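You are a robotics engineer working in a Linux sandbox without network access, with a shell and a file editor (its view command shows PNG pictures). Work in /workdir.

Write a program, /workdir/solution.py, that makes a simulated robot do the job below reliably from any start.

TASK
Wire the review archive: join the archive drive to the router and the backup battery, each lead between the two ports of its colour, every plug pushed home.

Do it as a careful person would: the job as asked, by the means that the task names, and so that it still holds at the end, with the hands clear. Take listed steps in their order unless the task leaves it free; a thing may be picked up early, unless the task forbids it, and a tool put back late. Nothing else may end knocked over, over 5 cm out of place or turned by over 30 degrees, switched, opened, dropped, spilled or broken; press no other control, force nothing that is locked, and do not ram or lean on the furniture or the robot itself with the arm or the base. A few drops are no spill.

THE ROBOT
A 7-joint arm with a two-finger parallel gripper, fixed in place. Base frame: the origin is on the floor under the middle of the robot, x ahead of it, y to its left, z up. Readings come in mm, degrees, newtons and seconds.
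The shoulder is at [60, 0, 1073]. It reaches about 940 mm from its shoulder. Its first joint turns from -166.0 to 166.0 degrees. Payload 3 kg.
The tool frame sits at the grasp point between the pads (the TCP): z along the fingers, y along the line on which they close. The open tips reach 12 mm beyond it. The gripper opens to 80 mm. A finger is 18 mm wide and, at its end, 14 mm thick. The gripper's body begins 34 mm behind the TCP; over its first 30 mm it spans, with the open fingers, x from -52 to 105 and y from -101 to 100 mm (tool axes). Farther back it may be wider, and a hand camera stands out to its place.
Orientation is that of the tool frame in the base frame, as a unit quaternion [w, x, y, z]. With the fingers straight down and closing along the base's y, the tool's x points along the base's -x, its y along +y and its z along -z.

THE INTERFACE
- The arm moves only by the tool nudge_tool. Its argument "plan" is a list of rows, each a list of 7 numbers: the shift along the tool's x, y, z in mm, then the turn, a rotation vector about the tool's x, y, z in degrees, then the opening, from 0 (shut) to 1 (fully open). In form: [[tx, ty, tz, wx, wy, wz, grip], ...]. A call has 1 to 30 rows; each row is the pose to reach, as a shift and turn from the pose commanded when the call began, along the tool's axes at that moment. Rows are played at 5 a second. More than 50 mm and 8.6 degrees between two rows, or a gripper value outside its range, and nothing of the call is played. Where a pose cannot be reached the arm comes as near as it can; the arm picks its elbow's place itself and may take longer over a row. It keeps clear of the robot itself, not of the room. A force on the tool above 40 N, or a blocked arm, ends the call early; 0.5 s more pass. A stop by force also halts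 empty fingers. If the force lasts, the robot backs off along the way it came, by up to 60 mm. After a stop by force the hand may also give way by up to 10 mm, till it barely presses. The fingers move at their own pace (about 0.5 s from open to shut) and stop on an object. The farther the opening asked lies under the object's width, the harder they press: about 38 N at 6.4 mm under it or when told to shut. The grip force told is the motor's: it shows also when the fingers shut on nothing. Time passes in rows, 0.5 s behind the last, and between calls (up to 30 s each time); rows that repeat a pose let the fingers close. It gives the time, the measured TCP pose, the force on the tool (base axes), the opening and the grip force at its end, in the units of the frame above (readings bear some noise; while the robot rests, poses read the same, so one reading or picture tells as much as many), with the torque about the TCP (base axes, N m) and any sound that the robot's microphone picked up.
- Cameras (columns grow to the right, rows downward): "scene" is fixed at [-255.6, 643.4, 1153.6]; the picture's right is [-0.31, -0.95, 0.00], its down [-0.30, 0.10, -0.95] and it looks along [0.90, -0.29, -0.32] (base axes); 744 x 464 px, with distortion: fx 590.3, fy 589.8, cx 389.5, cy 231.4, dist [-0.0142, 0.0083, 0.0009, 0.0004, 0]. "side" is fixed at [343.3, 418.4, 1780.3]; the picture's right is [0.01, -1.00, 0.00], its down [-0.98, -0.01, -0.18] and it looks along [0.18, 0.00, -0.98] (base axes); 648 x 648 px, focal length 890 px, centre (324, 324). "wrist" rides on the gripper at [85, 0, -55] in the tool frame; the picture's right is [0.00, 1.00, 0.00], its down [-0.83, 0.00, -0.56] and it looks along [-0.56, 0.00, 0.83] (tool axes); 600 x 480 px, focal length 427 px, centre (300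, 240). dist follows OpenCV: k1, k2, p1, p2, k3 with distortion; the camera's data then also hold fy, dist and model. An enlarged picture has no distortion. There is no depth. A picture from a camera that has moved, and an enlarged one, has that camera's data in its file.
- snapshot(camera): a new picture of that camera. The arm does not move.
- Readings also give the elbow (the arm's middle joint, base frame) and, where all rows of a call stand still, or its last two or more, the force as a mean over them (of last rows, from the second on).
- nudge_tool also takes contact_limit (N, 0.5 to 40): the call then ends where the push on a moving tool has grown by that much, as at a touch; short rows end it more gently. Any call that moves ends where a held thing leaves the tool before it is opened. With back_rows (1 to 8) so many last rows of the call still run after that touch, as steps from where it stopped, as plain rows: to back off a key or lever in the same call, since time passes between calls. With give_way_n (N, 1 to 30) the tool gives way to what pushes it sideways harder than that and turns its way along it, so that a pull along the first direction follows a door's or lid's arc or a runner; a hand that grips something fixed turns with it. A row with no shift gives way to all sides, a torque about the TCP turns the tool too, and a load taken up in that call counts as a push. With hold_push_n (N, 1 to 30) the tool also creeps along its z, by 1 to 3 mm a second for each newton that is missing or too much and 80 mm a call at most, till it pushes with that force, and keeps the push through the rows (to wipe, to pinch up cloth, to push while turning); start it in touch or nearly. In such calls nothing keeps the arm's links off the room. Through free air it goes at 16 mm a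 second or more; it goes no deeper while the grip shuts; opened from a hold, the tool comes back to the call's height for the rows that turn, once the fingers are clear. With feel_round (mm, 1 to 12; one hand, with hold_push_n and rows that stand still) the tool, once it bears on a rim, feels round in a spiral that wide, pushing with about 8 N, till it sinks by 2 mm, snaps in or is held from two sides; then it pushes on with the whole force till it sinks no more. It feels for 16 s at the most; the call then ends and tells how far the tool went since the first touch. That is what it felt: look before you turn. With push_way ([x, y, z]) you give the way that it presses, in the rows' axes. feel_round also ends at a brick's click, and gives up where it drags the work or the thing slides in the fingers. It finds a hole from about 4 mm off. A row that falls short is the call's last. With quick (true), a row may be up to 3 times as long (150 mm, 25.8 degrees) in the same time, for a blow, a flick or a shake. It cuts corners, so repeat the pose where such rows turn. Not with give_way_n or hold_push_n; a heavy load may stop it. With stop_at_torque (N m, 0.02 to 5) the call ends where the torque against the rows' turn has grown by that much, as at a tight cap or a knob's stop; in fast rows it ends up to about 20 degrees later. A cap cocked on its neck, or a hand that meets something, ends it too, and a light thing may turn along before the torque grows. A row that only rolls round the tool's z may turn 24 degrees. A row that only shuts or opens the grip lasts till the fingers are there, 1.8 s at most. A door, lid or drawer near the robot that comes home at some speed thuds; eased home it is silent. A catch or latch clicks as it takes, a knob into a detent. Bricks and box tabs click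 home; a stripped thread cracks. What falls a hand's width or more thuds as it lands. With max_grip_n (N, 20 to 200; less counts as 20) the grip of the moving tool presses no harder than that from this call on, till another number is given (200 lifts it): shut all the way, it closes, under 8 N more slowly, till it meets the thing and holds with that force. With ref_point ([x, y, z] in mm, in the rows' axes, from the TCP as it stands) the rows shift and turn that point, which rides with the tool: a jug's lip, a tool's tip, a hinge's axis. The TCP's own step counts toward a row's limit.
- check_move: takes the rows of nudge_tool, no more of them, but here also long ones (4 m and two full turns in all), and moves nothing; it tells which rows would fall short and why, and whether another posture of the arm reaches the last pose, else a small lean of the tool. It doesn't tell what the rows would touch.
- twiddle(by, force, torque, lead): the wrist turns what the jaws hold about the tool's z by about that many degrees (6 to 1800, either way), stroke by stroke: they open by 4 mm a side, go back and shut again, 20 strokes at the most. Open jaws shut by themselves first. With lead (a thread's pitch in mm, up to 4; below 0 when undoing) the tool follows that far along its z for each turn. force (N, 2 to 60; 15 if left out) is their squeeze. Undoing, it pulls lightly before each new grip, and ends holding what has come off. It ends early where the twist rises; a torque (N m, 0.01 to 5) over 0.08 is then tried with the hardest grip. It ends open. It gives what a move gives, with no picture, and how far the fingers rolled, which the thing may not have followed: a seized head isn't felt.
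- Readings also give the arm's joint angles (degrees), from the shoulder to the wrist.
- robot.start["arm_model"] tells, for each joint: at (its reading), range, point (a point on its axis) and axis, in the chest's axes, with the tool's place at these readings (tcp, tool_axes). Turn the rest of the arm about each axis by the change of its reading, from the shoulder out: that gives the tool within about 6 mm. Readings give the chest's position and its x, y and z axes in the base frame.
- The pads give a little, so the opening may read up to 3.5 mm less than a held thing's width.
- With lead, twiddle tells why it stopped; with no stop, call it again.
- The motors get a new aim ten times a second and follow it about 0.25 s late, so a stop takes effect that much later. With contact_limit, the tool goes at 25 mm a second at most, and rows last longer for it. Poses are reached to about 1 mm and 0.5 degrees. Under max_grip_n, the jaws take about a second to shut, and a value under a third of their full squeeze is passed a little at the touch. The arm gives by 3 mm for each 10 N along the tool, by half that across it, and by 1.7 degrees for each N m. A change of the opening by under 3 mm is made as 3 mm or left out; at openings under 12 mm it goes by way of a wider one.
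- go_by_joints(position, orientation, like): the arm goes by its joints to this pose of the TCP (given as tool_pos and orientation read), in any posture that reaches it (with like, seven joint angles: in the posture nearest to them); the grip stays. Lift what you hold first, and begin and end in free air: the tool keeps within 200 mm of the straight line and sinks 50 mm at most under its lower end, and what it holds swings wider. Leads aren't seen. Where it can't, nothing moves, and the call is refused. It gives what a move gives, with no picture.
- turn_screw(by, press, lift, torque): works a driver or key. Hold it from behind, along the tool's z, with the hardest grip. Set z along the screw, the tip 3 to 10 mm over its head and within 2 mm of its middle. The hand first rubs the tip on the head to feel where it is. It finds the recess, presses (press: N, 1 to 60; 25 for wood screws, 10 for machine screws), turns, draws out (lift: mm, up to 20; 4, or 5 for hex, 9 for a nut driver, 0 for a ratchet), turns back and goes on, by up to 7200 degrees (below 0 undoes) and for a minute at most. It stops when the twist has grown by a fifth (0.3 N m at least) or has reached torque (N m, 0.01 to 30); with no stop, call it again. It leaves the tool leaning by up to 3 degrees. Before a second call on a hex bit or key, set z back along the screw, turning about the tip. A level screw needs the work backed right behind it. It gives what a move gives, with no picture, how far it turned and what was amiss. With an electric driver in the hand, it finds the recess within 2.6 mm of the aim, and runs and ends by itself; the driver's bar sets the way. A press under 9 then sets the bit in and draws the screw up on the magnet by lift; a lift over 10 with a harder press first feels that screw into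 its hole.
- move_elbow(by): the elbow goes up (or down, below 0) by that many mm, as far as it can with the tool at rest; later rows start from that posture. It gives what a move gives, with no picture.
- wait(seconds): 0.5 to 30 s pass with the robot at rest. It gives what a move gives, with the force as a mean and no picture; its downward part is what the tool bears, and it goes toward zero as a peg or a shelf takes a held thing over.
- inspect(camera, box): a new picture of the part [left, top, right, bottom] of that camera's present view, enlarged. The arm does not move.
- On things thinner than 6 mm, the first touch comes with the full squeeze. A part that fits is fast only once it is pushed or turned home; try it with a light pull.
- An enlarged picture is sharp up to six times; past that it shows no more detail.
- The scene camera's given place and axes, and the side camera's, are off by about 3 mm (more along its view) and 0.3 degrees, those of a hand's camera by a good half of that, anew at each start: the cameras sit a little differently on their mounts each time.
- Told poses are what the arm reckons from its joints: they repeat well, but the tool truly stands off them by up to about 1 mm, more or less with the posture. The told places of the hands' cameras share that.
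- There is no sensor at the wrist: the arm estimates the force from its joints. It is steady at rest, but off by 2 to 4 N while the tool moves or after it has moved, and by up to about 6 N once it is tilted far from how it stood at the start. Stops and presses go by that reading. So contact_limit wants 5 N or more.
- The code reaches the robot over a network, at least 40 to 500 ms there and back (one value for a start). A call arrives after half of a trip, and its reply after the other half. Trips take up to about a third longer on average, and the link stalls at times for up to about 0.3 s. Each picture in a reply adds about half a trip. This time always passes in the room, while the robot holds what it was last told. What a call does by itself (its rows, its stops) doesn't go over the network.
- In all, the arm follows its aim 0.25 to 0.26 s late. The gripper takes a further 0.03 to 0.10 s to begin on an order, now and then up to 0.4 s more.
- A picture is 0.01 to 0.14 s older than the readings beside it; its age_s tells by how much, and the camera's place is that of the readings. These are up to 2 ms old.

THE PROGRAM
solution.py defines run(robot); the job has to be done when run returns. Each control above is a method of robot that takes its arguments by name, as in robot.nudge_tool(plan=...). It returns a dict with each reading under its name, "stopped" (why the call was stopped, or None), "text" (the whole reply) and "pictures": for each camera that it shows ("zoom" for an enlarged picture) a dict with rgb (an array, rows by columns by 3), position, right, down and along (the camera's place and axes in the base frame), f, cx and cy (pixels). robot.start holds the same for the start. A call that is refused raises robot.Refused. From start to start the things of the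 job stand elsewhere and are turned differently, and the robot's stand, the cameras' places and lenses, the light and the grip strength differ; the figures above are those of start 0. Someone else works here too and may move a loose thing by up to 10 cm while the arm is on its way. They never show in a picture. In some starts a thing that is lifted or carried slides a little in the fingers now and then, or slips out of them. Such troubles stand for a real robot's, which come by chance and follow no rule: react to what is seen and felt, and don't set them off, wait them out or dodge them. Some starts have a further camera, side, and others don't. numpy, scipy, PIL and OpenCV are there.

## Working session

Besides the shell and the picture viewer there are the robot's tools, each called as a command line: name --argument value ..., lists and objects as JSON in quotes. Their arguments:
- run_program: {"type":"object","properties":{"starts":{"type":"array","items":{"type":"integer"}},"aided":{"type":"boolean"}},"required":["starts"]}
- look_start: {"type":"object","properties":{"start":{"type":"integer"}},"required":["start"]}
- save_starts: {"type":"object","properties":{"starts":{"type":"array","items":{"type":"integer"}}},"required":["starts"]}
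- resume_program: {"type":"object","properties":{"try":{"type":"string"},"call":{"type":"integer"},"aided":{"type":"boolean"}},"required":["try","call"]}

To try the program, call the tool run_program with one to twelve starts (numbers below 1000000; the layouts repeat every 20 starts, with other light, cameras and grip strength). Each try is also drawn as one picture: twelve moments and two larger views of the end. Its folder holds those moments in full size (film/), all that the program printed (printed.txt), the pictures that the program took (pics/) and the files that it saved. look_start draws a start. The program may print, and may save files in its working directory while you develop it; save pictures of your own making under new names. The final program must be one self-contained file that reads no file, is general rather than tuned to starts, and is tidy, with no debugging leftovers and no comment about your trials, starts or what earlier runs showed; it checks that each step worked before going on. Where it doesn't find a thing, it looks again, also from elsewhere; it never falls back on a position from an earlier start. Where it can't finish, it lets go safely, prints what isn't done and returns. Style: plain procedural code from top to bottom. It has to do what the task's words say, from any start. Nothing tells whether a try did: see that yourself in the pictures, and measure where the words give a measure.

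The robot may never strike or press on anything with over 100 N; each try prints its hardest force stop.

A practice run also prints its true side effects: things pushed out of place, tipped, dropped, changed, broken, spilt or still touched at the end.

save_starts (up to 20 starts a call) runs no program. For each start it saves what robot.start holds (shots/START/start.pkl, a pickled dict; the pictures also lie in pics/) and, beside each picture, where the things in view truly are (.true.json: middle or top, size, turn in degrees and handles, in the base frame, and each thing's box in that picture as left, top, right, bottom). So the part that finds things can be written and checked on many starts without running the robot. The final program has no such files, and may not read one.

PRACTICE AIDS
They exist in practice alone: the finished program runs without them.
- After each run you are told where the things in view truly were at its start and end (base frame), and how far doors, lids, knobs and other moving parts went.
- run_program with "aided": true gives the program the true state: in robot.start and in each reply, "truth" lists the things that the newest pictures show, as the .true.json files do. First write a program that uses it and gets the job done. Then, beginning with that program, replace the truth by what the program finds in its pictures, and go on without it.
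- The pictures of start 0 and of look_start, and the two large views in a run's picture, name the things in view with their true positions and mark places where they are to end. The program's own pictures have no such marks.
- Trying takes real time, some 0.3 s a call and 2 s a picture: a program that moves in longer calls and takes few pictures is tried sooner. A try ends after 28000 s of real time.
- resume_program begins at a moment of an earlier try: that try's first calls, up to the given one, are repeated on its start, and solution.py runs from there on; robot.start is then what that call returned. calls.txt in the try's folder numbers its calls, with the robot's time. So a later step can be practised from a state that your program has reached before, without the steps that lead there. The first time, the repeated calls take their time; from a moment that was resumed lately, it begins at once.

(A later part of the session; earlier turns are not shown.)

```bash
cd /workdir && cat src/55_survey.py src/60_plan.py
```

```text
# ---------------------------------------------------------------- the state of the desk

def cord_points(job):
    """Points along the leads, by colour: each coloured pixel at the height where the views agree best."""
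    heights = np.arange(2.0, 66.0, 3.0)
    frame = np.float32([[0, 0], [400, 0], [400, 300], [0, 300]])
    images = [np.dstack([view["masks"][colour] for colour in LEADS]).astype(np.float32) for view in job["views"]]
    found = {colour: [] for colour in LEADS}
    for view, image in zip(job["views"], images):
        rows, columns, kinds = np.nonzero(image * (np.indices(image.shape[:2]).sum(axis=0) % 2)[..., None])
        overlaps = []
        for height in heights:
            places = at_height(view, frame, job["desk"] + height)
            warps = [cv2.warpPerspective(picture, cv2.getPerspectiveTransform(
                np.float32(project(other, places)), frame), image.shape[1::-1], borderValue=(0.5, 0.5, 0.5))
                for other, picture in zip(job["views"], images) if other is not view]
            overlaps.append(cv2.blur(image * sum(warps), (11, 11))[rows, columns, kinds] * (1.0 - 0.002 * height))
        height = heights[np.argmax(overlaps, axis=0)]
        height[height < 7.0] = CORD / 2
        points = at_height(view, np.column_stack([columns, rows]), job["desk"] + height[:, None])
        x, y, _ = in_row(job, points).T
        wanted = (np.abs(x) < DESK_REACH) & (y > 8.0) & (y < DESK_DEPTH + 60.0)
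        for kind, colour in enumerate(LEADS):
            mine = points[wanted & (kinds == kind)]
            found[colour].append(mine[filled(job, colour + " wide", mine)])
    return {colour: np.concatenate(parts) for colour, parts in found.items()}


def plug_points(plug):
    """Points that fill a plug's body and tip."""
    half = BODY / 2
    points = grid((-half[0], half[0] + TIP[plug["colour"]], 14), (-half[1], half[1], 6), (-half[2], half[2], 5))
    return plug["pos"] + points @ plug["axes"].T


def seated_plug(port, gap=0.0):
    """The plug as it sits in the port, with this gap between its body and the device."""
    axes = flat_axes(port["yaw"])
    return {"colour": port["colour"], "pos": port["pos"] - (BODY[0] / 2 + gap) * axes[:, 0], "axes": axes}


def plug_in_port(job, port):
    """The plug that sticks in the port, with its gap, or None."""
    plug = seated_plug(port, 3.0)
    if filled(job, port["colour"], plug["pos"] + grid((-9, -3, 4), (-5, 5, 5), (0, 0, 1)) @ plug["axes"].T).mean() < 0.6:
        return None
    pos, _, _ = fit_plug(in_sight(job["views"], plug["pos"]), port["colour"], plug["pos"], plug["axes"],
                         np.array([5.0, 0.5, 0.5, 0.5, 0.5, 0.5]), reaches=(5.0, 3.0, 2.0))
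    gap = (port["pos"] - pos) @ plug["axes"][:, 0] - BODY[0] / 2
    return {**seated_plug(port, gap), "gap": gap}


def in_sight(views, point):
    return [view for view in views
            if (np.abs(project(view, point) - view["centre"]) < np.array(view["rgb"].shape[1::-1]) / 2 - 20).all()]


def firm_points(job):
    """Points on all that the hand must keep off: devices, brackets, walls, seated plugs and ornaments."""
    places = np.sort(in_row(job, np.array([port["pos"] for port in job["ports"]]))[:, 0])
    beyond = np.where(np.diff(places)[[0, -1]] < 85.0, 40.0, 110.0)  # a device has two ports at least
    span = (places[0] - beyond[0], places[-1] + beyond[1], 125)
    devices = np.concatenate([grid(span, (0, 0, 1), (0, BOX_HEIGHT, 20)), grid(span, (-60, 0, 8), (BOX_HEIGHT,) * 2 + (1,)),
                              grid(span, (0, 20, 4), (7, 7, 1)),
                              grid((-WALLS, WALLS, 2), (-60, DESK_DEPTH + 60, 38), (0, 160, 17))])
    space = from_row(job, *grid((-DESK_REACH, DESK_REACH, 150), (-40, DESK_DEPTH, 42), (8, 120, 15)).T)
    seated = [plug_points(port["plug"]) for port in job["ports"] if port.get("plug")]
    return np.concatenate([from_row(job, *devices.T), space[filled(job, "yellow", space)], *seated])


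def map_desk(job, shift=0.0):
    """Look at the desk from three places above it, and note plugs, cords and obstacles."""
    set_opening(job, 4.0)
    side = np.sign(in_row(job, job["aim"][0])[0] + 0.5)
    job["views"] = []
    for x, y, tilt in ((170.0 * side, 220.0, -15.0), (0.0, 420.0, 6.0), (-170.0 * side, 220.0, -15.0)):
        axes = hand_axes(job["yaw"], tilt)
        swing_to(job, from_row(job, x + shift, y + abs(shift) / 2, 470.0) - axes @ CAMERA, axes)
        job["views"].append(with_masks(snapshot(job)))
    read_map(job)


def read_map(job):
    for port in job["ports"]:
        port["plug"] = plug_in_port(job, port) if port["colour"] in LEADS else None
    job["plugs"] = [plug for colour in LEADS for plug in loose_plugs(job, colour)[:len(empty_ports(job, colour))]]
    job["cords"] = cord_points(job)
    job["firm"] = firm_points(job)


def empty_ports(job, colour):
    return [port for port in job["ports"] if port["colour"] == colour and not port["plug"]]


def feel_desk(job):
    """Touch a free spot of the desk, and fit the ports and the camera's mount to its true height."""
    spots = from_row(job, *grid((-200, 200, 21), (110, 210, 11), (0, 0, 1)).T)
    things = np.concatenate(list(job["cords"].values()))
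    spot = spots[np.argmax([np.linalg.norm((things - spot)[:, :2], axis=1).min(initial=60.0) for spot in spots])]
    axes = hand_axes(job["yaw"], 15.0)
    swing_to(job, spot + UP * 250.0, axes)
    move(job, spot + UP * 60.0, opening=4.0)
    clear = move(job, spot + UP * (tip_depth(axes) + 7.0), step=5.0, contact_limit=8.0)
    if clear and not move(job, spot + UP * (tip_depth(axes) - 8.0), step=1.0, contact_limit=6.0):
        settle_ports(job, job["reply"]["tool_pos"][2] - tip_depth(axes))


# ---------------------------------------------------------------- choosing what to do

def tip_depth(axes):
    """How far the lowest edge of the fingers lies under the TCP."""
    return float(np.abs(axes[2]) @ [9.0, 0.0, 12.0])


def hand_blocks(opening):
    """Fingers with the space between them, then body, plug housing and camera: [low, high] in the tool frame."""
    half = opening / 2
    return np.array([[[-9, -half - 15, -10], [9, half + 15, 12]], [[-10, -half - 26, -34], [10, half + 26, -10]],
                     [[-21, -102, -110], [21, 102, -34]], [[-54, -22, -110], [-21, 22, -44]],
                     [[21, -16, -110], [108, 16, -62]], [[84, -15, -62], [102, 15, -50]]])


def room(points, pos, axes, blocks, lifts=(0.0,)):
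    """The least distance between the points and these parts of the hand, also when it is lifted so far."""
    near = points[np.linalg.norm((points - pos)[:, :2], axis=1) < np.abs(blocks).max() + 60.0]
    local = np.concatenate([(near - pos - UP * lift) @ axes for lift in lifts])[:, None]
    outside = np.maximum(np.maximum(blocks[:, 0] - local, local - blocks[:, 1]), 0.0)
    return float(np.sqrt((outside ** 2).sum(axis=-1).min(initial=1e4)))


def loose_points(job, but=None):
    """Points on the cords and the loose plugs, all but this plug and the first bit of its cord."""
    parts = [plug_points(plug) for plug in job["plugs"] if plug is not but]
    for colour, points in job["cords"].items():
        if but and colour == but["colour"]:
            local = (points - but["pos"]) @ but["axes"]
            points = points[(np.abs(local[:, 0]) > 40.0) | (np.abs(local[:, 1]) > 15.0)]
        parts.append(points)
    return np.concatenate(parts)


def wrist_roll(pos, yaw):
    """About the angle of the last joint, with the hand there and turned to this bearing."""
    return wrap(bearing(pos - SHOULDER) - yaw - np.mean(ROLLS)) + np.mean(ROLLS)


def skew(pos, yaw):
    """How much further than to this bearing the hand has to be turned there, for the wrist's sake."""
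    return wrist_roll(pos, yaw) - np.clip(wrist_roll(pos, yaw), *ROLLS)


def in_reach(pos, axes):
    wrist = pos - 215.0 * axes[:, 2]
    return np.linalg.norm(wrist - SHOULDER) < 790.0 and abs(skew(pos, hand_yaw(axes))) < 3.0


def grip_pose(plug, grip):
    """The TCP's place and axes for this grip on the plug. Fingers set askew turn the plug as they shut."""
    yaw = bearing(plug["axes"][:, 0])
    axes = hand_axes(yaw + skew(plug["pos"], yaw), grip["tilt"])
    return plug["pos"] - grip["back"] * level(yaw) + UP * (tip_depth(axes) + grip["low"] - BODY[2] / 2), axes


def find_grip(job, plug, others, margin=5.0):
    """The best way to take the plug that keeps the hand off all else, or None."""
    wider = 0.3 * abs(skew(plug["pos"], bearing(plug["axes"][:, 0])))
    for tilt in (15.0, 23.0):
        for low, back, opening in ((2.2, 6.0, 34.0), (2.2, 6.0, 26.0), (5.0, 6.0, 32.0), (5.0, 6.0, 25.0),
                                   (2.2, 9.0, 26.0), (5.0, 9.0, 25.0)):
            grip = {"tilt": tilt, "low": low, "back": back, "opening": opening + wider}
            pos, axes = grip_pose(plug, grip)
            blocks = hand_blocks(grip["opening"])
            if not in_reach(pos, axes) or room(job["firm"], pos, axes, blocks) < margin:
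                break
            if room(others, pos, axes, blocks[:2], np.arange(0.0, 50.0, 12.0)) > 2.5:
                return grip
    return None


def sweep_length(job, plug):
    """How far the plug has to come out from the devices to be gripped with room to spare."""
    for length in np.arange(20.0, 130.0, 6.0):
        if find_grip(job, {**plug, "pos": plug["pos"] + length * job["row"][:, 1]}, np.zeros((0, 3)), margin=16.0):
            return length
    return 130.0


def find_sweep(job, plug):
    """A stroke of the fingertips behind the plug, or behind its cord, that draws it away from the devices."""
    things, blocks, out = loose_points(job), hand_blocks(4.0), job["row"][:, 1]
    cord = job["cords"][plug["colour"]]
    cord = cord[cord[:, 2] < job["desk"] + 4.0]
    distance = np.linalg.norm(cord - plug["pos"], axis=1)
    holds = [(plug["pos"] - 9.0 * plug["axes"][:, 0], 3.0)]
    for reach in np.arange(32.0, 180.0, 12.0):
        if np.any(np.abs(distance - reach) < 3.0):
            holds.append((np.median(cord[np.abs(distance - reach) < 3.0], axis=0), 0.3))
    length = sweep_length(job, plug)
    for point, low in holds:
        for tilt in (8.0, 15.0, 21.0, 26.0):
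            axes = hand_axes(job["yaw"], tilt)
            for behind in np.arange(10.0, 42.0, 2.0):
                pos = point - behind * out + UP * (job["desk"] + low + tip_depth(axes) - point[2])
                if room(things, pos, axes, blocks[:2], np.arange(0.0, 50.0, 12.0)) > 2.5:
                    stroke = min(length + (5.0 if low > 1.0 else 25.0), 140.0 - in_row(job, pos)[1])
                    if stroke > 15.0 and room(job["firm"], pos, axes, blocks) > 4.0 and in_reach(pos, axes):
                        return {"pos": pos, "axes": axes, "stroke": stroke * out}
                    break
    return None


def port_places(job, colour):
    return [in_row(job, port["pos"])[0] for port in job["ports"] if port["colour"] == colour]


def free_ends(job, colour):
    """The lead's loose plugs, from left to right."""
    return sorted((plug for plug in job["plugs"] if plug["colour"] == colour), key=lambda p: -in_row(job, p["pos"])[0])


def in_the_way(job, colour, other):
    """Whether the lead lies where the other one has yet to make its arch."""
    def within(points, side, out):
        x, y, _ = in_row(job, points).T
        return np.sum((x > min(places) - side) & (x < max(places) + side) & (y < ARCH + out))

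    places = port_places(job, other)
    plugs = np.array([plug["pos"] for plug in free_ends(job, colour)]).reshape(-1, 3)
    return bool(empty_ports(job, other)) and (within(job["cords"][colour], 25.0, 8.0) > 30 or within(plugs, 45.0, 25.0) > 0)


def laying_out(job, order):
    """The (plug, place) moves that part the leads: the last to the front, the middle right, the first left."""
    first, middle, last = order
    ends = {colour: free_ends(job, colour) for colour in order}
    moves = []
    if len(ends[last]) == 2 and (in_the_way(job, last, first) or in_the_way(job, last, middle)):
        for plug, mate in sorted([ends[last], ends[last][::-1]], key=lambda pair: in_row(job, pair[0]["pos"])[1]):
            (x, y, _), (mate_x, mate_y, _) = in_row(job, plug["pos"]), in_row(job, mate["pos"])
            length = max(np.hypot(x - mate_x, y - mate_y) + 10.0, 350.0)
            if y < OUTER_LANE - 15.0:
                along = np.sign(x - mate_x) * np.sqrt(length ** 2 - (OUTER_LANE - mate_y) ** 2)
                moves.append((plug, mate, from_row(job, mate_x + along, OUTER_LANE, 0.0)))
    if len(ends[middle]) == 2 and in_the_way(job, middle, first):
        moves.append((*ends[middle][::-1], from_row(job, min(port_places(job, middle)) - 240.0, 155.0, 0.0)))
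    if len(ends[first]) == 2 and in_row(job, ends[first][1]["pos"])[0] < min(port_places(job, first)) - 40.0:
        moves.append((*ends[first], from_row(job, max(port_places(job, first)) + 240.0, 160.0, 0.0)))
    return [move for move in moves if np.linalg.norm(move[0]["pos"] - move[2]) > 15.0]


def pluggings(job, colour):
    """The lead's (plug, port) pairs, left to left; first the one that leaves the least slack."""
    plugs, ports = free_ends(job, colour), empty_ports(job, colour)
    if len(plugs) == 1 and len(ports) == 2:
        on_left = in_row(job, plugs[0]["pos"])[0] > np.median(in_row(job, job["cords"][colour])[:, 0])
        ports = ports[:1] if on_left else ports[1:]
    pairs = list(zip(plugs, ports))
    return sorted(pairs, key=lambda pair: -max(np.linalg.norm(plug["pos"] - pair[1]["pos"]) * (plug is not pair[0])
                                               for plug in plugs))
```

```bash
cd /workdir && cat src/70_act.py src/dev.py
```

```text
# ---------------------------------------------------------------- handling the plugs

def lift_off(job):
    """Rise gently. Where an arch catches the fingers, sink again and rise a little nearer to the devices."""
    pos = job["aim"][0]
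    for nearer in (0.0, 15.0, 30.0):
        foot = pos - nearer * job["row"][:, 1]
        if nearer:
            travel(job, [(pos + UP * 5.0, job["aim"][1]), (foot + UP * 5.0, job["aim"][1])], step=5.0, contact_limit=7.0)
        if pos[2] > job["desk"] + 180.0 or move(job, [*foot[:2], job["desk"] + 185.0], step=10.0, contact_limit=7.0):
            return rise(job, job["desk"] + 240.0)
    return False


def sweep(job, stroke):
    """Set the fingertips down behind a lead and draw them along the desk; True if nothing stopped them."""
    pos, axes = stroke["pos"], stroke["axes"]
    if not (swing_to(job, pos + UP * 240.0, axes) and move(job, pos + UP * 115.0, opening=4.0)
            and move(job, pos + UP * 18.0, step=5.0, contact_limit=8.0)
            and move(job, pos, step=2.0, contact_limit=7.0)):
        return False
    done = move(job, pos + stroke["stroke"], step=5.0, contact_limit=10.0)
    move(job, pos + 0.8 * (job["aim"][0] - pos) + UP * 2.0, step=5.0)
    return done


def grip_plug(job, plug, grip):
    """Measure the plug from close by and take it; returns its middle and axes in the tool frame, or None."""
    pos, axes = grip_pose(plug, grip)
    if not swing_to(job, pos + UP * 240.0, axes):
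        return None
    views = []
    for height, options in ((130.0, {}), (45.0, {"step": 5.0, "contact_limit": 8.0})):
        if not move(job, pos + UP * height, opening=grip["opening"], **options):
            return None
        views.append(snapshot(job))
        middle, frame, share = fit_plug(views, plug["colour"], plug["pos"], plug["axes"],
                                        np.array([4.0, 4.0, 0.6, 3.0, 1.0, 8.0]))
        if share < 0.5:
            return None
    if abs(middle[2] - job["desk"] - BODY[2] / 2) < 1.5:
        middle[2] = job["desk"] + BODY[2] / 2
    pos, axes = grip_pose({"pos": middle, "axes": frame}, grip)
    if not (move(job, pos + UP * 20.0, axes, step=5.0, contact_limit=8.0) and move(job, pos, step=2.0, contact_limit=7.0)):
        return None
    if abs(set_opening(job, 0.0) - HELD_WIDTH) > 1.3:
        set_opening(job, grip["opening"])
        return None
    frame = axes.T @ flat_axes(hand_yaw(axes))
    return frame @ [grip["back"], 0.0, middle[2] - pos[2]], frame


def holding(job):
    return abs(job["reply"]["opening"] - HELD_WIDTH) < 1.5


def carry(job, pos, axes):
    """Lift the held plug clear of everything and bring it over the place, turning the wrist the way it can."""
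    start, start_axes = job["aim"]
    first, last = (np.array([*place[:2], job["desk"] + 113.0]) for place in (start, pos))
    yaws = [bearing(place - SHOULDER) - wrist_roll(place, hand_yaw(frame))
            for place, frame in ((start, start_axes), (pos, axes))]
    halfway = turned(UP * (yaws[1] - yaws[0]) / 2) @ start_axes
    return travel(job, [(first, start_axes), ((first + last) / 2, halfway), (last, axes)], step=12.0, contact_limit=10.0)


def measure_held(job, colour, held):
    """How the plug sits between the fingers now, or None if it doesn't show there."""
    pos, axes = measured_pose(job["reply"])
    view = snapshot(job)
    view = enlarged(job, view, project(view, pos + axes @ held[0]), 220)
    middle, frame, share = fit_plug([view], colour, pos + axes @ held[0], axes @ held[1],
                                    np.array([2.0, 1.5, 1.5, 0.5, 0.8, 0.5]), reaches=(4.0, 2.0, 1.0, 0.6))
    if share < 0.45:
        return None
    frame = axes.T @ frame
    pitch = turn_of(held[1].T @ frame)[1]
    return (middle - pos) @ axes, held[1] @ turned([0.0, pitch, 0.0])


def plugging_pose(port, held, gap):
    """The TCP's place and axes that put the held plug in line with the port, its body this far from it."""
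    plug = seated_plug(port, gap)
    axes = plug["axes"] @ held[1].T
    return plug["pos"] + UP * TIP_DROP - axes @ held[0], axes


def gap_now(job, port, held):
    pos, axes = measured_pose(job["reply"])
    return (port["pos"] - pos - axes @ held[0]) @ level(port["yaw"]) - BODY[0] / 2


def enter_port(job, port, held):
    """Set the tip on the port and feel round until it sinks in; True if it did."""
    tip = TIP[port["colour"]]
    if not travel(job, [plugging_pose(port, held, gap) for gap in (24.0, tip + 3.0)], step=5.0, contact_limit=9.0):
        return False
    axes = job["aim"][1]
    take_reading(job, job["robot"].nudge_tool(plan=[[0.0] * 7] * 3, hold_push_n=12.0, feel_round=4.0,
                                              push_way=(axes.T @ level(port["yaw"])).tolist()))
    job["aim"] = (np.array(job["reply"]["tool_pos"]), axes)
    return holding(job) and gap_now(job, port, held) < tip - 1.2


def heard(job, sound):
    return any(line.startswith("heard") and sound in line for line in job["reply"]["text"].splitlines())


def ease(job):
    """Give way to the force on the tool until little is left."""
    for _ in range(4):
        force = np.array(job["reply"]["ft_force"])
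        if np.linalg.norm(force) > 6.0:
            move(job, job["aim"][0] + GIVE * force)
    job["aim"] = (np.array(job["reply"]["tool_pos"]), job["aim"][1])


def push_home(job, port):
    """Push on a plug that has entered its port, giving way sideways so that it can't wedge; True if it snaps."""
    way = level(port["yaw"])
    snapped = heard(job, "snap")
    for stride in [1.5] * 24:
        if snapped or (port["pos"] - job["reply"]["tool_pos"]) @ way < FINGER_LEAD:
            break
        if job["reply"]["stopped"] and "passed its limit" in job["reply"]["stopped"]:
            stride = 13.0
        force = np.array(job["reply"]["ft_force"])
        move(job, job["aim"][0] + stride * (way + 0.2 * UP) + 0.5 * GIVE * (force - (force @ way) * way))
        snapped = heard(job, "snap")
        if stride > 1.5:
            break
    ease(job)
    return snapped


def let_go(job, opening):
    """Open the fingers and draw them up off the plug."""
    set_opening(job, opening)
    pos, axes = job["aim"]
    move(job, pos - 25.0 * axes[:, 2], step=5.0, contact_limit=8.0)


def lay_down(job, held, place, yaw):
    """Lay the held plug on the desk at this place, pointing along the bearing; True if it got there."""
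    axes = flat_axes(yaw + skew(place, yaw)) @ held[1].T
    pos = place + UP * (BODY[2] / 2 + 4.5) - axes @ held[0]
    there = carry(job, pos, axes)
    if job["reply"]["opening"] > 2.0:
        move(job, [*job["aim"][0][:2], pos[2]], step=4.0, contact_limit=7.0)
        let_go(job, 26.0)
    return there


def lay_out(job, plug, grip, mate, place):
    """Take the plug and lay it at the place, drawing its lead after it."""
    held = grip_plug(job, plug, grip)
    return held is not None and lay_down(job, held, place, bearing(place - mate["pos"]))


def connect(job, plug, grip, port):
    """Take the plug and push it home in the port; True if it snapped in. Else it goes back to where it lay."""
    held = gripped = grip_plug(job, plug, grip)
    if held is None:
        return False
    for _ in range(3):
        seen = measure_held(job, plug["colour"], gripped) if carry(job, *plugging_pose(port, held, 22.0)) else None
        if seen is None or not holding(job):
            break
        held = seen
        if enter_port(job, port, held) and push_home(job, port):
            let_go(job, 32.0)
            return True
        move(job, job["aim"][0] - level(port["yaw"]) * (30.0 - gap_now(job, port, held)), step=4.0)
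    lay_down(job, held, plug["pos"] - UP * BODY[2] / 2, bearing(plug["axes"][:, 0]))
    return False


# ---------------------------------------------------------------- the job

def take_a_step(job):
    """Do the most pressing thing that can be done; False if there is none."""
    order = sorted(LEADS, key=lambda colour: -np.mean(port_places(job, colour)))
    pairs = {colour: pluggings(job, colour) for colour in order}
    steps = [(lay_out, plug, (mate, place)) for plug, mate, place in laying_out(job, order)]
    steps += [(None, pairs[colour][0][0], ()) for colour in order if len(pairs[colour]) == 2]
    steps += [(connect, plug, (port,)) for colour in order for plug, port in pairs[colour]]
    for action, plug, arguments in steps:
        if job["tries"][action, plug["colour"]] >= (3 if action is lay_out else 6):
            continue
        grip = find_grip(job, plug, loose_points(job, but=plug))
        if grip and action:
            job["tries"][action, plug["colour"]] += 1
            action(job, plug, grip, *arguments)
            return True
        hemmed_in = not grip and not find_grip(job, plug, np.zeros((0, 3)))
        stroke = hemmed_in and job["tries"][sweep, plug["colour"]] < 7 and find_sweep(job, plug)
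        if stroke:
            job["tries"][sweep, plug["colour"]] += 1
            sweep(job, stroke)
            return True
    return False


def run(robot):
    job = {"robot": robot, "aim": measured_pose(robot.start), "reply": robot.start, "grip": 1.0,
           "mount": np.zeros(6), "tries": Counter()}
    if not survey_ports(job):
        print("Not done: two ports of each colour were not found, so no lead is connected.")
        return
    rise(job, job["desk"] + 240.0)
    map_desk(job)
    feel_desk(job)
    while lift_off(job):
        map_desk(job)
        if not take_a_step(job):
            break
    for colour in LEADS:
        if empty_ports(job, colour):
            print(f"Not done: {len(empty_ports(job, colour))} of the {colour} ports have no plug.")


# ======== development logging
import pickle as _pk, time as _tm
_G={'n':0}
def _uv(job,p):
    q=in_row(job,np.asarray(p,float)); return '(%d,%d,%.0f)'%(-q[0],q[1],q[2])
def _pl(job,p): return p['colour'][0]+_uv(job,p['pos'])+'%d'%wrap(bearing(p['axes'][:,0])-job['yaw'])
def _log(*a):
    print(*a,file=open('log.txt','a'))
def _wrap(name,after):
    f=globals()[name]
    def g(*a,**k):
        r=f(*a,**k); after(r,*a,**k); return r
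    globals()[name]=g
def _map(r,job):
    _G['n']+=1
    _log('MAP',_G['n'],'t=%.0f'%job['reply']['time'],' '.join(_pl(job,p) for p in job['plugs']),'| in:',' '.join('%s%.1f'%(p['colour'][0],p['plug']['gap']) for p in job['ports'] if p['plug']))
    _pk.dump({k:([{a:b for a,b in p.items() if a!='seen'} for p in v] if k=='ports' else [{a:b for a,b in p.items() if a!='masks'} for p in v] if k=='views' else v) for k,v in job.items() if k not in('robot','reply','firm','cords','tries')},open('map%02d.pkl'%_G['n'],'wb'))
def _read(r,job,reply):
    t=reply['text'];h=[l for l in t.split('\n') if l.startswith('heard') or 'out of reach' in l]
    if (reply['stopped'] and 'it sank' not in reply['stopped']) or h: _log('     !',_uv(job,reply['tool_pos']) if 'origin' in job else '','t=%.0f'%reply['time'],'F',reply['ft_force'],'op',reply['opening'],str(reply['stopped'])[:60],[x[:110] for x in h])
def _held(r): return None if r is None else '%s pitch %.1f'%(r[0].round(1),turn_of(hand_axes(0,0)@r[1])[1])
def _fit(r,views,colour,pos,axes,slack,**k):
    if slack[0]!=5 and (r[2]<0.7 or slack[0]==2 or len(views)==2): _log('     fit',len(views),((r[0]-pos)@axes).round(1),turn_of(axes.T@r[1]).round(1),'%.2f'%r[2])
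_wrap('read_map',_map);_wrap('take_reading',_read);_wrap('fit_plug',_fit)
_wrap('settle_ports',lambda r,job,desk=None:_log('mount',job['mount'].round(2),'desk %.1f'%job['desk'],'yaw %.1f'%job['yaw'],'z',[round(p['pos'][2],1) for p in job['ports']],'y',[round(in_row(job,p['pos'])[1],1) for p in job['ports']]))
_wrap('sweep',lambda r,job,s:_log('  SWEEP',_uv(job,s['pos']),'tilt %.0f'%np.degrees(np.arccos(-s['axes'][2,2])),'to',_uv(job,s['pos']+s['stroke']),r))
_wrap('grip_plug',lambda r,job,p,g:_log('  GRIP',_pl(job,p),list(g.values()),'op',job['reply']['opening'],_held(r)))
_wrap('measure_held',lambda r,job,c,h:_log('  HELD',_held(r),'op',job['reply']['opening']))
_wrap('enter_port',lambda r,job,p,h,*a:_log('  ENTER',r,'gap %.1f'%gap_now(job,p,h),'off',((job['aim'][0]+job['aim'][1]@h[0]-p['pos'])@flat_axes(p['yaw']))[1:].round(1)))
_wrap('push_home',lambda r,job,p:_log('  PUSH',r,_uv(job,job['aim'][0]),'F %.0f'%np.linalg.norm(job['reply']['ft_force']),'t=%.0f'%job['reply']['time']))
_wrap('lay_down',lambda r,job,h,p,y:_log('  LAY',_uv(job,p),'%d'%wrap(y-job['yaw']),r))
_wrap('lift_off',lambda r,job:r or _log('  LIFT FAILED'))
def _truth(job,c):
    t=[t for t in job['robot'].snapshot(camera='wrist').get('truth',[]) if t['name']==c+' plug']
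    if not t: return
    pos,axes=measured_pose(job['reply']);t=min(t,key=lambda t:np.linalg.norm(t['centre']-pos))
    _log('     truth',((t['centre']-level(t['yaw']+90)*(TIP[c]-SLEEVE)/2-pos)@axes).round(1),'tilt',t['tilt'],t['foot_top_z'],'hand tilt %.1f'%np.degrees(np.arccos(-axes[2,2])))
_wrap('measure_held',lambda r,job,c,h:'truth' in job['robot'].start and _truth(job,c))
np.set_printoptions(precision=2,suppress=True,linewidth=200,legacy='1.25')
```

```bash
cd /workdir && ls runs | tail -15 && ls runs/022_start14 runs/022_start14/pics && cat my/resurvey.py my/sum.py my/mont.py && python3 my/sum.py 022
```

```text
019_start4
020_start11
021_start11
022_start10
022_start11
022_start12
022_start13
022_start14
022_start15
022_start16
022_start17
022_start18
022_start19
022_start3
022_start4
runs/022_start14:
calls.txt
film
film.png
log.txt
pics
printed.txt
solution.py

runs/022_start14/pics:
000_scene.json
000_scene.png
000_side.json
000_side.png
000_wrist.json
000_wrist.png
001_scene.json
001_scene.png
003_wrist.json
003_wrist.png
005_wrist.json
005_wrist.png
008_wrist.json
008_wrist.png
010_wrist.json
010_wrist.png
012_wrist.json
012_wrist.png
015_wrist.json
015_wrist.png
017_wrist.json
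017_wrist.png
020_wrist.json
020_wrist.png
022_wrist.json
022_wrist.png
026_wrist.json
026_wrist.png
028_wrist.json
028_wrist.png
029_zoom.json
029_zoom.png
032_wrist.json
032_wrist.png
033_zoom.json
033_zoom.png
035_wrist.json
035_wrist.png
036_zoom.json
036_zoom.png
038_wrist.json
038_wrist.png
039_zoom.json
039_zoom.png
042_wrist.json
042_wrist.png
043_zoom.json
043_zoom.png
045_wrist.json
045_wrist.png
046_zoom.json
046_zoom.png
049_wrist.json
049_wrist.png
050_zoom.json
050_zoom.png
import sys; sys.path.insert(0,'/workdir/my')
import json,glob,pickle
from lib import *
import lib
np.set_printoptions(precision=2,suppress=True,linewidth=200,legacy='1.25')
def pic(f):
    j=json.load(open(f[:-4]+'.json')); j['rgb']=cv2.imread(f)[...,::-1].copy(); return j
def ports_of(d):
    fs=sorted(f for f in glob.glob(d+'/pics/*.png') if ('wrist' in f or 'zoom' in f) and '000_' not in f)
    ports=[];first=True
    for f in fs:
        v=as_view(pic(f));v['name']=f.split('/')[-1]
        if v['pos'][2]>1180 and not first: break
        if v['pos'][2]<960 and first: first=False; adjust_ports(ports,np.full(6,1e-3))
        note_labels(ports,v)
        if 'zoom' in f: adjust_ports(ports,np.full(6,1e-3))
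    return sorted([p for p in ports if len(p['seen'])>1],key=lambda p:p['pos']@level(-45))
if __name__=='__main__':
    ports=ports_of(sys.argv[1]); job={'ports':ports}
    for desk in (None,740.0):
        settle_ports(job,desk); print(job['mount'],job['desk'],job['yaw'])
        for p in ports:
            print(p['colour'],in_row(job,p['pos']),round(p['yaw'],1),' '.join('%s:%.1f'%(v['name'][:5],np.abs(project(remounted(v,job['mount']),label_corners([*p['pos'],p['yaw']]))-q).max()) for v,q in p['seen']))
import sys,glob,re
for d in sorted(glob.glob('/workdir/runs/%s_start*'%sys.argv[1]),key=lambda d:int(d.split('start')[-1])):
    L=open(d+'/log.txt').read().split('\n')
    seq=''
    for l in L:
        t=l.strip()
        if t.startswith('SWEEP'): seq+='s' if t.endswith('True') else 'S!'
        elif t.startswith('GRIP'): seq+=' '+t[5]+('' if not t.endswith('None') else 'G!')
        elif t.startswith('LAY'): seq+='l' if t.endswith('True') else 'L!'
        elif t.startswith('HELD None'): seq+='H!'
        elif t.startswith('ENTER False'): seq+='E!'
        elif t.startswith('PUSH'): seq+='+' if 'True' in t else 'P!'
        elif t.startswith('LIFT'): seq+='LIFT!'
        elif t.startswith('!'):
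            for w in ('thud','pop','passed its limit','out of reach','leaves','left the'):
                if w in t: seq+='<%s>'%w
        elif t.startswith('#'): seq+='<%s>'%t[1:].split()[0]
    last=[l for l in L if l.startswith('MAP')]
    print(d.split('start')[-1].rjust(4),seq,'||',last[-1][4:] if last else '',open(d+'/printed.txt').read().strip().replace('\n',' ')[:200])
import sys,cv2,numpy as np
def mont(fs,out,cols=3,w=600,h=480):
    ims=[]
    for f in fs:
        im=cv2.imread(f) if isinstance(f,str) else f
        s=min(w/im.shape[1],h/im.shape[0]);im=cv2.resize(im,None,fx=s,fy=s,interpolation=cv2.INTER_AREA if s<1 else cv2.INTER_LINEAR)
        c=np.zeros((h,w,3),np.uint8);c[:im.shape[0],:im.shape[1]]=im[:h,:w]
        if isinstance(f,str): cv2.putText(c,f.split('/')[-1][:-4],(4,16),0,.55,(255,0,255),2)
        ims.append(c)
    while len(ims)%cols: ims.append(ims[0]*0)
    cv2.imwrite(out,np.vstack([np.hstack(ims[i:i+cols]) for i in range(0,len(ims),cols)]))
if __name__=='__main__':
    mont(sys.argv[4:],'/workdir/my/'+sys.argv[1]+'.png',int(sys.argv[2]),int(sys.argv[3]),int(int(sys.argv[3])*.8))
   3  rlsss gls bls b<passed its limit>+ b+ g+ g+ r+ r+ || 16 t=850  | in: b1.7 b1.3 g0.5 r0.2 g0.3 r-2.4 
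   4  rl gls bl gl bl gl bl g<passed its limit><passed its limit>P!+ r+ g+ b<passed its limit>+ b+ r+ || 16 t=853  | in: b3.2 b0.9 g0.6 r0.6 g0.7 r2.0 
  10  rl rls gls bl b+ b+ g+ g+ r+ r+ || 14 t=710  | in: b1.3 b1.7 g1.1 r1.2 g-1.5 r1.2 
  11 s rls bl b+ b+ g<passed its limit><passed its limit>P!+ss g+ r+ r+ || 14 t=710  | in: b-1.8 b1.5 g1.2 r1.2 g0.5 r-0.5 
  12  rls gls bls b+ b<passed its limit>+ g+ g+ r+ r<passed its limit><passed its limit>P!+ || 14 t=691  | in: b1.0 b2.2 g1.0 r0.9 g-2.3 r0.7 
  13 s rl rls bls b+ b+ g+ g+ r+ r<passed its limit>P!<passed its limit><passed its limit>P!+ || 14 t=925  | in: b-1.2 b0.9 g0.5 r0.4 g1.2 r1.0 
  14  ||  Not done: two ports of each colour were not found, so no lead is connected.
  15  rl rls gls bls b+ b+ g+ g+ r+ r+ || 15 t=806  | in: b0.8 b2.2 g1.2 r1.4 g-2.0 r1.4 
  16  rl rls blss b+ b<passed its limit><passed its limit>+ g+s g+ r+ r<passed its limit><passed its limit>P!<passed its limit><passed its limit>P!<passed its limit><passed its limit>P!l r<passed its limit><passed its limit>P!<passed its limit>P!<passed its limit><passed its limit>P!l r+ || 17 t=1212  | in: b-3.6 b1.6 g1.4 r0.6 g2.1 r2.3 
  17  rl gls bls b+ b+ g+ g+ r+ r+ || 13 t=672  | in: b1.6 b2.0 g2.0 r1.2 g2.3 r1.2 
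  18 s rl rlsss bls b+ b+ g+ g+ r+ r+ || 16 t=845  | in: b-2.5 b1.9 g0.9 r2.3 g1.5 r0.9 
  19 s gls bl b+ b+ g+ g+ r+ r+ || 12 t=624  | in: b-1.0 b0.5 g0.7 r1.1 g0.9 r0.9 
```

```bash
cd /workdir && cat runs/022_start16/log.txt | cut -c1-200
```

```text
mount [-0.47  0.95  4.92 -0.03 -0.01  0.03] desk 738.8 yaw 45.0 z [786.5, 786.9, 786.9, 786.9, 787.0, 786.8] y [-0.0, -0.0, 0.0, 0.1, 0.1, -0.1]
MAP 1 t=56 b(-297,78,6)95 b(40,45,6)-84 g(-46,72,6)91 g(324,9,6)-72 r(-153,146,6)95 r(225,112,6)-84 | in: 
     ! (179,180,16) t=68 F [-2.9, -0.9, 0.6] op 4.8 stopped in row 9: the force on the tool changed by as much a []
mount [-0.47  2.31  3.85  0.   -0.02  0.03] desk 740.5 yaw 45.0 z [788.1, 788.5, 788.5, 788.5, 788.6, 788.5] y [-0.0, -0.0, -0.0, 0.0, 0.1, -0.0]
MAP 2 t=88 b(41,44,6)-84 b(-297,78,6)95 g(-46,70,6)87 g(324,8,6)-72 r(-153,145,6)95 r(224,112,6)-84 | in: 
     fit 2 [ 0.7 -0.2 -0.1] [-0.  -1.3 -0.1] 0.87
  GRIP r(224,112,6)-84 [15.0, 2.2, 6.0, 34.0] op 15.1 [-3.3  0.  10.8] pitch 15.0
  LAY (229,214,0) -100 True
MAP 3 t=143 b(-297,78,6)95 b(40,44,6)-84 g(-46,71,6)91 g(324,9,6)-72 r(229,219,6)-104 r(-141,141,6)75 | in: 
     fit 2 [ 1.5 -0.  -0.4] [-0.7 -2.2  3.1] 0.87
  GRIP r(-141,141,6)75 [15.0, 2.2, 6.0, 34.0] op 15.1 [-3.3  0.  10.8] pitch 15.0
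  LAY (-159,214,0) 89 True
MAP 4 t=199 b(-297,77,6)95 b(40,44,6)-84 g(-46,71,6)91 g(324,9,6)-72 r(218,214,6)-88 r(-160,216,6)87 | in: 
  SWEEP (-288,57,17) tilt 21 to (-288,106,17) True
MAP 5 t=236 b(-288,126,6)111 b(40,44,6)-84 g(-46,71,6)87 g(324,9,6)-68 r(218,215,6)-88 r(-161,216,6)87 | in: 
     fit 2 [ 0.6 -0.4 -0.2] [-0.7 -2.  -0.8] 0.87
  GRIP b(-288,126,6)111 [15.0, 2.2, 6.0, 34.0] op 15.1 [-3.3 -0.  10.8] pitch 15.0
  LAY (-450,160,0) 103 True
MAP 6 t=295 b(-449,160,6)103 b(-123,72,6)-72 g(-46,71,6)87 g(324,9,6)-72 r(218,214,6)-88 r(-161,217,6)91 | in: 
  SWEEP (-131,49,17) tilt 15 to (-131,98,17) True
MAP 7 t=331 b(-449,160,6)103 b(-115,114,6)-88 g(-46,71,6)91 g(324,9,6)-68 r(-161,216,6)87 r(218,214,6)-88 | in: 
  SWEEP (-37,51,17) tilt 15 to (-37,106,17) True
MAP 8 t=368 b(-449,160,6)103 b(-115,114,6)-88 g(-36,126,6)111 g(325,9,6)-68 r(218,214,6)-88 r(-160,217,6)91 | in: 
     fit 2 [ 1.4 -0.5  0.4] [-0.4 -0.9 -1. ] 0.89
  GRIP b(-115,114,6)-88 [15.0, 2.2, 6.0, 34.40503132279041] op 15.2 [-3.3  0.  10.8] pitch 15.0
     fit 1 [-0.3 -0.8  0.1] [ 0.  -1.5 -0.4] 0.88
  HELD [-3.  -0.8 10.7] pitch 13.5 op 15.1
  ENTER True gap 4.7 off [-0.3  0.7]
     ! (-100,19,59) t=419 F [-10.9, -12.4, -0.6] op 15.1 None ['heard: snap']
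  PUSH True (-100,19,59) F 4 t=421
MAP 9 t=443 b(-343,164,6)83 g(-35,126,6)111 g(324,9,6)-72 r(-161,217,6)91 r(218,214,6)-88 | in: b0.9
     fit 2 [0.8 0.1 0. ] [ 0.2 -1.9  3.1] 0.89
  GRIP b(-343,164,6)83 [15.0, 2.2, 6.0, 34.0] op 15.0 [-3.3 -0.  10.8] pitch 15.0
     fit 1 [ 1.8 -0.8 -0.2] [-0.3 -2.2  0.3] 0.88
  HELD [-5.  -0.8 11.5] pitch 12.8 op 15.1
  ENTER True gap 3.9 off [-0.4  1.2]
     ! (-210,21,59) t=499 F [-4.3, -4.8, 2.8] op 15.1 stopped in row 1: the force on the tool passed its limit at  []
     ! (-210,18,59) t=500 F [-0.3, 0.9, 1.4] op 15.1 stopped in row 1: the force on the tool passed its limit at  ['heard: snap']
  PUSH True (-210,18,59) F 2 t=500
MAP 10 t=520 g(-36,126,6)111 g(325,9,6)-72 r(-160,216,6)87 r(218,214,6)-88 | in: b-0.2 b0.8
     fit 2 [ 1.7 -0.1 -0.8] [-0.5 -3.3 -0.1] 0.82
  GRIP g(-36,126,6)111 [15.0, 2.2, 6.0, 34.0] op 15.1 [-3.3 -0.  10.8] pitch 15.0
     fit 1 [ 0.2 -0.8 -0.5] [-0.  -5.  -0.2] 0.90
  HELD [-3.4 -0.8 11.4] pitch 10.0 op 15.1
  ENTER True gap 4.4 off [0.5 1.2]
     ! (-40,18,60) t=569 F [-12.0, -14.0, -0.8] op 15.1 None ['heard: snap']
  PUSH True (-40,18,60) F 5 t=571
MAP 11 t=591 g(246,51,6)-56 r(218,214,6)-88 r(-161,216,6)91 | in: b-2.9 b1.4 g1.0
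  SWEEP (209,50,14) tilt 15 to (209,125,14) True
MAP 12 t=629 g(252,126,6)-72 r(-161,216,6)91 r(217,214,6)-88 | in: b-3.6 b1.2 g1.3
     fit 2 [ 1.4  0.2 -0.6] [ 1.3 -1.2 -0.9] 0.87
  GRIP g(252,126,6)-72 [15.0, 2.2, 6.0, 34.0] op 15.1 [-3.3  0.  10.8] pitch 15.0
     fit 1 [-0.2 -0.9 -0.3] [-0.1 -1.3 -0.5] 0.91
  HELD [-3.1 -0.9 11.1] pitch 13.7 op 15.1
  ENTER True gap 3.2 off [-0.6  0.5]
     ! (129,18,59) t=680 F [-10.8, -10.2, -0.3] op 15.1 None ['heard: snap']
  PUSH True (129,18,59) F 4 t=682
MAP 13 t=701 r(-160,217,6)91 r(218,214,6)-88 | in: b-0.4 b1.5 g1.1 g1.4
     fit 2 [ 1.7  0.1 -0.7] [-0.  -1.8 -0.6] 0.87
  GRIP r(218,214,6)-88 [15.0, 2.2, 6.0, 34.0] op 15.1 [-3.3 -0.  10.8] pitch 15.0
     fit 1 [-1.7 -0.8  0.6] [ 0.  -0.8 -0.6] 0.88
  HELD [-1.8 -0.8  9.8] pitch 14.2 op 15.1
  ENTER True gap 4.3 off [-0.2  1. ]
     ! (199,18,58) t=751 F [-8.8, -9.1, -0.7] op 15.1 None ['heard: snap']
  PUSH True (199,18,58) F 4 t=753
MAP 14 t=774 r(-75,212,6)95 | in: b-1.1 b1.5 g1.3 g1.3 r1.6
     fit 2 [ 1.4  0.3 -0.6] [ 1.1 -2.4  2.5] 0.87
  GRIP r(-75,212,6)95 [15.0, 2.2, 6.0, 34.0] op 15.1 [-3.3  0.  10.8] pitch 15.0
     fit 1 [ 2.5 -0.9 -0.4] [ 0.  -2.7  0.1] 0.88
  HELD [-5.6 -0.9 11.9] pitch 12.3 op 15.1
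  ENTER True gap 3.0 off [0.3 1.3]
     ! (18,21,61) t=834 F [-3.3, -4.9, 3.0] op 15.1 stopped in row 1: the force on the tool passed its limit at  []
     ! (18,21,61) t=835 F [-4.5, -6.1, 5.0] op 15.1 stopped in row 1: the force on the tool passed its limit at  []
  PUSH False (18,21,61) F 2 t=836
     fit 1 [ 3.1 -0.6 -0.9] [ 0.1 -3.3 -0.1] 0.86
  HELD [-6.  -0.6 12.5] pitch 11.7 op 15.1
  ENTER True gap 2.4 off [-0.2  1.7]
     ! (19,21,62) t=873 F [-2.8, -5.9, 3.1] op 15.1 stopped in row 1: the force on the tool passed its limit at  []
     ! (19,21,62) t=875 F [-3.6, -6.7, 3.7] op 15.1 stopped in row 1: the force on the tool passed its limit at  []
  PUSH False (19,21,62) F 1 t=876
     fit 1 [ 3.4 -0.8 -0.9] [ 0.1 -3.9  0.1] 0.89
  HELD [-6.4 -0.8 12.6] pitch 11.1 op 15.0
  ENTER True gap 2.6 off [-0.5  0.2]
     ! (19,22,60) t=909 F [-3.0, -6.4, 4.7] op 15.1 stopped in row 1: the force on the tool passed its limit at  []
     ! (19,21,61) t=910 F [-2.9, -6.3, 4.1] op 15.1 stopped in row 1: the force on the tool passed its limit at  []
  PUSH False (19,21,61) F 1 t=911
  LAY (-75,212,0) 95 True
MAP 15 t=954 r(-70,214,6)95 | in: b-0.6 b1.1 g1.5 g2.0 r2.3
     fit 2 [ 0.5 -0.2 -0.1] [ 0.8 -1.9  2.1] 0.87
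  GRIP r(-70,214,6)95 [15.0, 2.2, 6.0, 34.0] op 15.1 [-3.3  0.  10.8] pitch 15.0
     fit 1 [ 2.3 -0.4 -1.3] [ 0.2 -3.1 -0.3] 0.88
  HELD [-5.1 -0.4 12.7] pitch 11.9 op 15.1
  ENTER True gap 3.3 off [-0.3  1.2]
     ! (20,21,62) t=1018 F [-2.2, -7.0, 4.3] op 15.1 stopped in row 1: the force on the tool passed its limit at  []
     ! (20,21,62) t=1019 F [-3.4, -6.9, 4.6] op 15.1 stopped in row 1: the force on the tool passed its limit at  []
  PUSH False (20,21,62) F 2 t=1020
     fit 1 [ 2.6 -0.5 -1.2] [ 0.3 -3.2 -0.1] 0.91
  HELD [-5.5 -0.5 12.7] pitch 11.8 op 15.1
  ENTER True gap 2.9 off [-0.2  0.2]
     ! (19,19,60) t=1054 F [-4.2, -3.5, 3.1] op 15.1 stopped in row 1: the force on the tool passed its limit at  []
  PUSH False (19,19,59) F 6 t=1059
     fit 1 [ 4.5 -0.5 -2.2] [-0.7 -3.1 -0. ] 0.88
  HELD [-7.1 -0.5 14.2] pitch 11.9 op 15.0
  ENTER True gap 2.2 off [0.5 1.6]
     ! (19,23,63) t=1088 F [-3.9, -5.4, 2.9] op 15.0 stopped in row 1: the force on the tool passed its limit at  []
     ! (19,23,63) t=1090 F [-4.8, -6.9, 4.0] op 15.0 stopped in row 1: the force on the tool passed its limit at  []
  PUSH False (19,23,63) F 1 t=1091
  LAY (-70,214,0) 95 True
MAP 16 t=1134 r(-65,220,6)99 | in: b-2.3 b1.3 g0.9 g2.1 r1.9
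     fit 2 [ 0.7 -0.1 -0. ] [-0.4 -2.   0.4] 0.87
  GRIP r(-65,220,6)99 [15.0, 2.2, 6.0, 34.0] op 15.1 [-3.3  0.  10.8] pitch 15.0
     fit 1 [ 0.2 -0.6 -0.1] [-0.  -1.6 -0. ] 0.88
  HELD [-3.5 -0.6 11. ] pitch 13.4 op 15.1
  ENTER True gap 5.0 off [-0.2  1.3]
     ! (19,18,59) t=1189 F [-17.3, -16.8, -1.9] op 15.1 None ['heard: snap']
  PUSH True (19,18,59) F 5 t=1192
MAP 17 t=1212  | in: b-3.6 b1.6 g1.4 r0.6 g2.1 r2.3
```

```bash
cd /workdir && grep -n "inspect" runs/022_start16/calls.txt | cut -c1-120 | tail -14; ls runs/022_start16/pics | grep zoom | tail -30 | tr '\n' ' '; python3 my/mont.py a 3 600 runs/022_start14/pics/001_scene.png runs/022_start14/pics/0{03,05,08,10,12,15,17,20}_wrist.png
```

```text
28:28 37.8 s inspect
31:31 41.1 s inspect
177:177 400.3 s inspect
210:210 475.2 s inspect
247:247 548.4 s inspect
296:296 659.3 s inspect
328:328 732.5 s inspect
360:360 807.1 s inspect
379:379 843.2 s inspect
397:397 882.7 s inspect
440:440 986.5 s inspect
459:459 1026.7 s inspect
482:482 1065.5 s inspect
524:524 1166.7 s inspect
029_zoom.json 029_zoom.png 033_zoom.json 033_zoom.png 037_zoom.json 037_zoom.png 214_zoom.json 214_zoom.png 250_zoom.json 250_zoom.png 290_zoom.json 290_zoom.png 342_zoom.json 342_zoom.png 376_zoom.json 376_zoom.png 410_zoom.json 410_zoom.png 430_zoom.json 430_zoom.png 449_zoom.json 449_zoom.png 494_zoom.json 494_zoom.png 514_zoom.json 514_zoom.png 537_zoom.json 537_zoom.png 581_zoom.json 581_zoom.png 
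```

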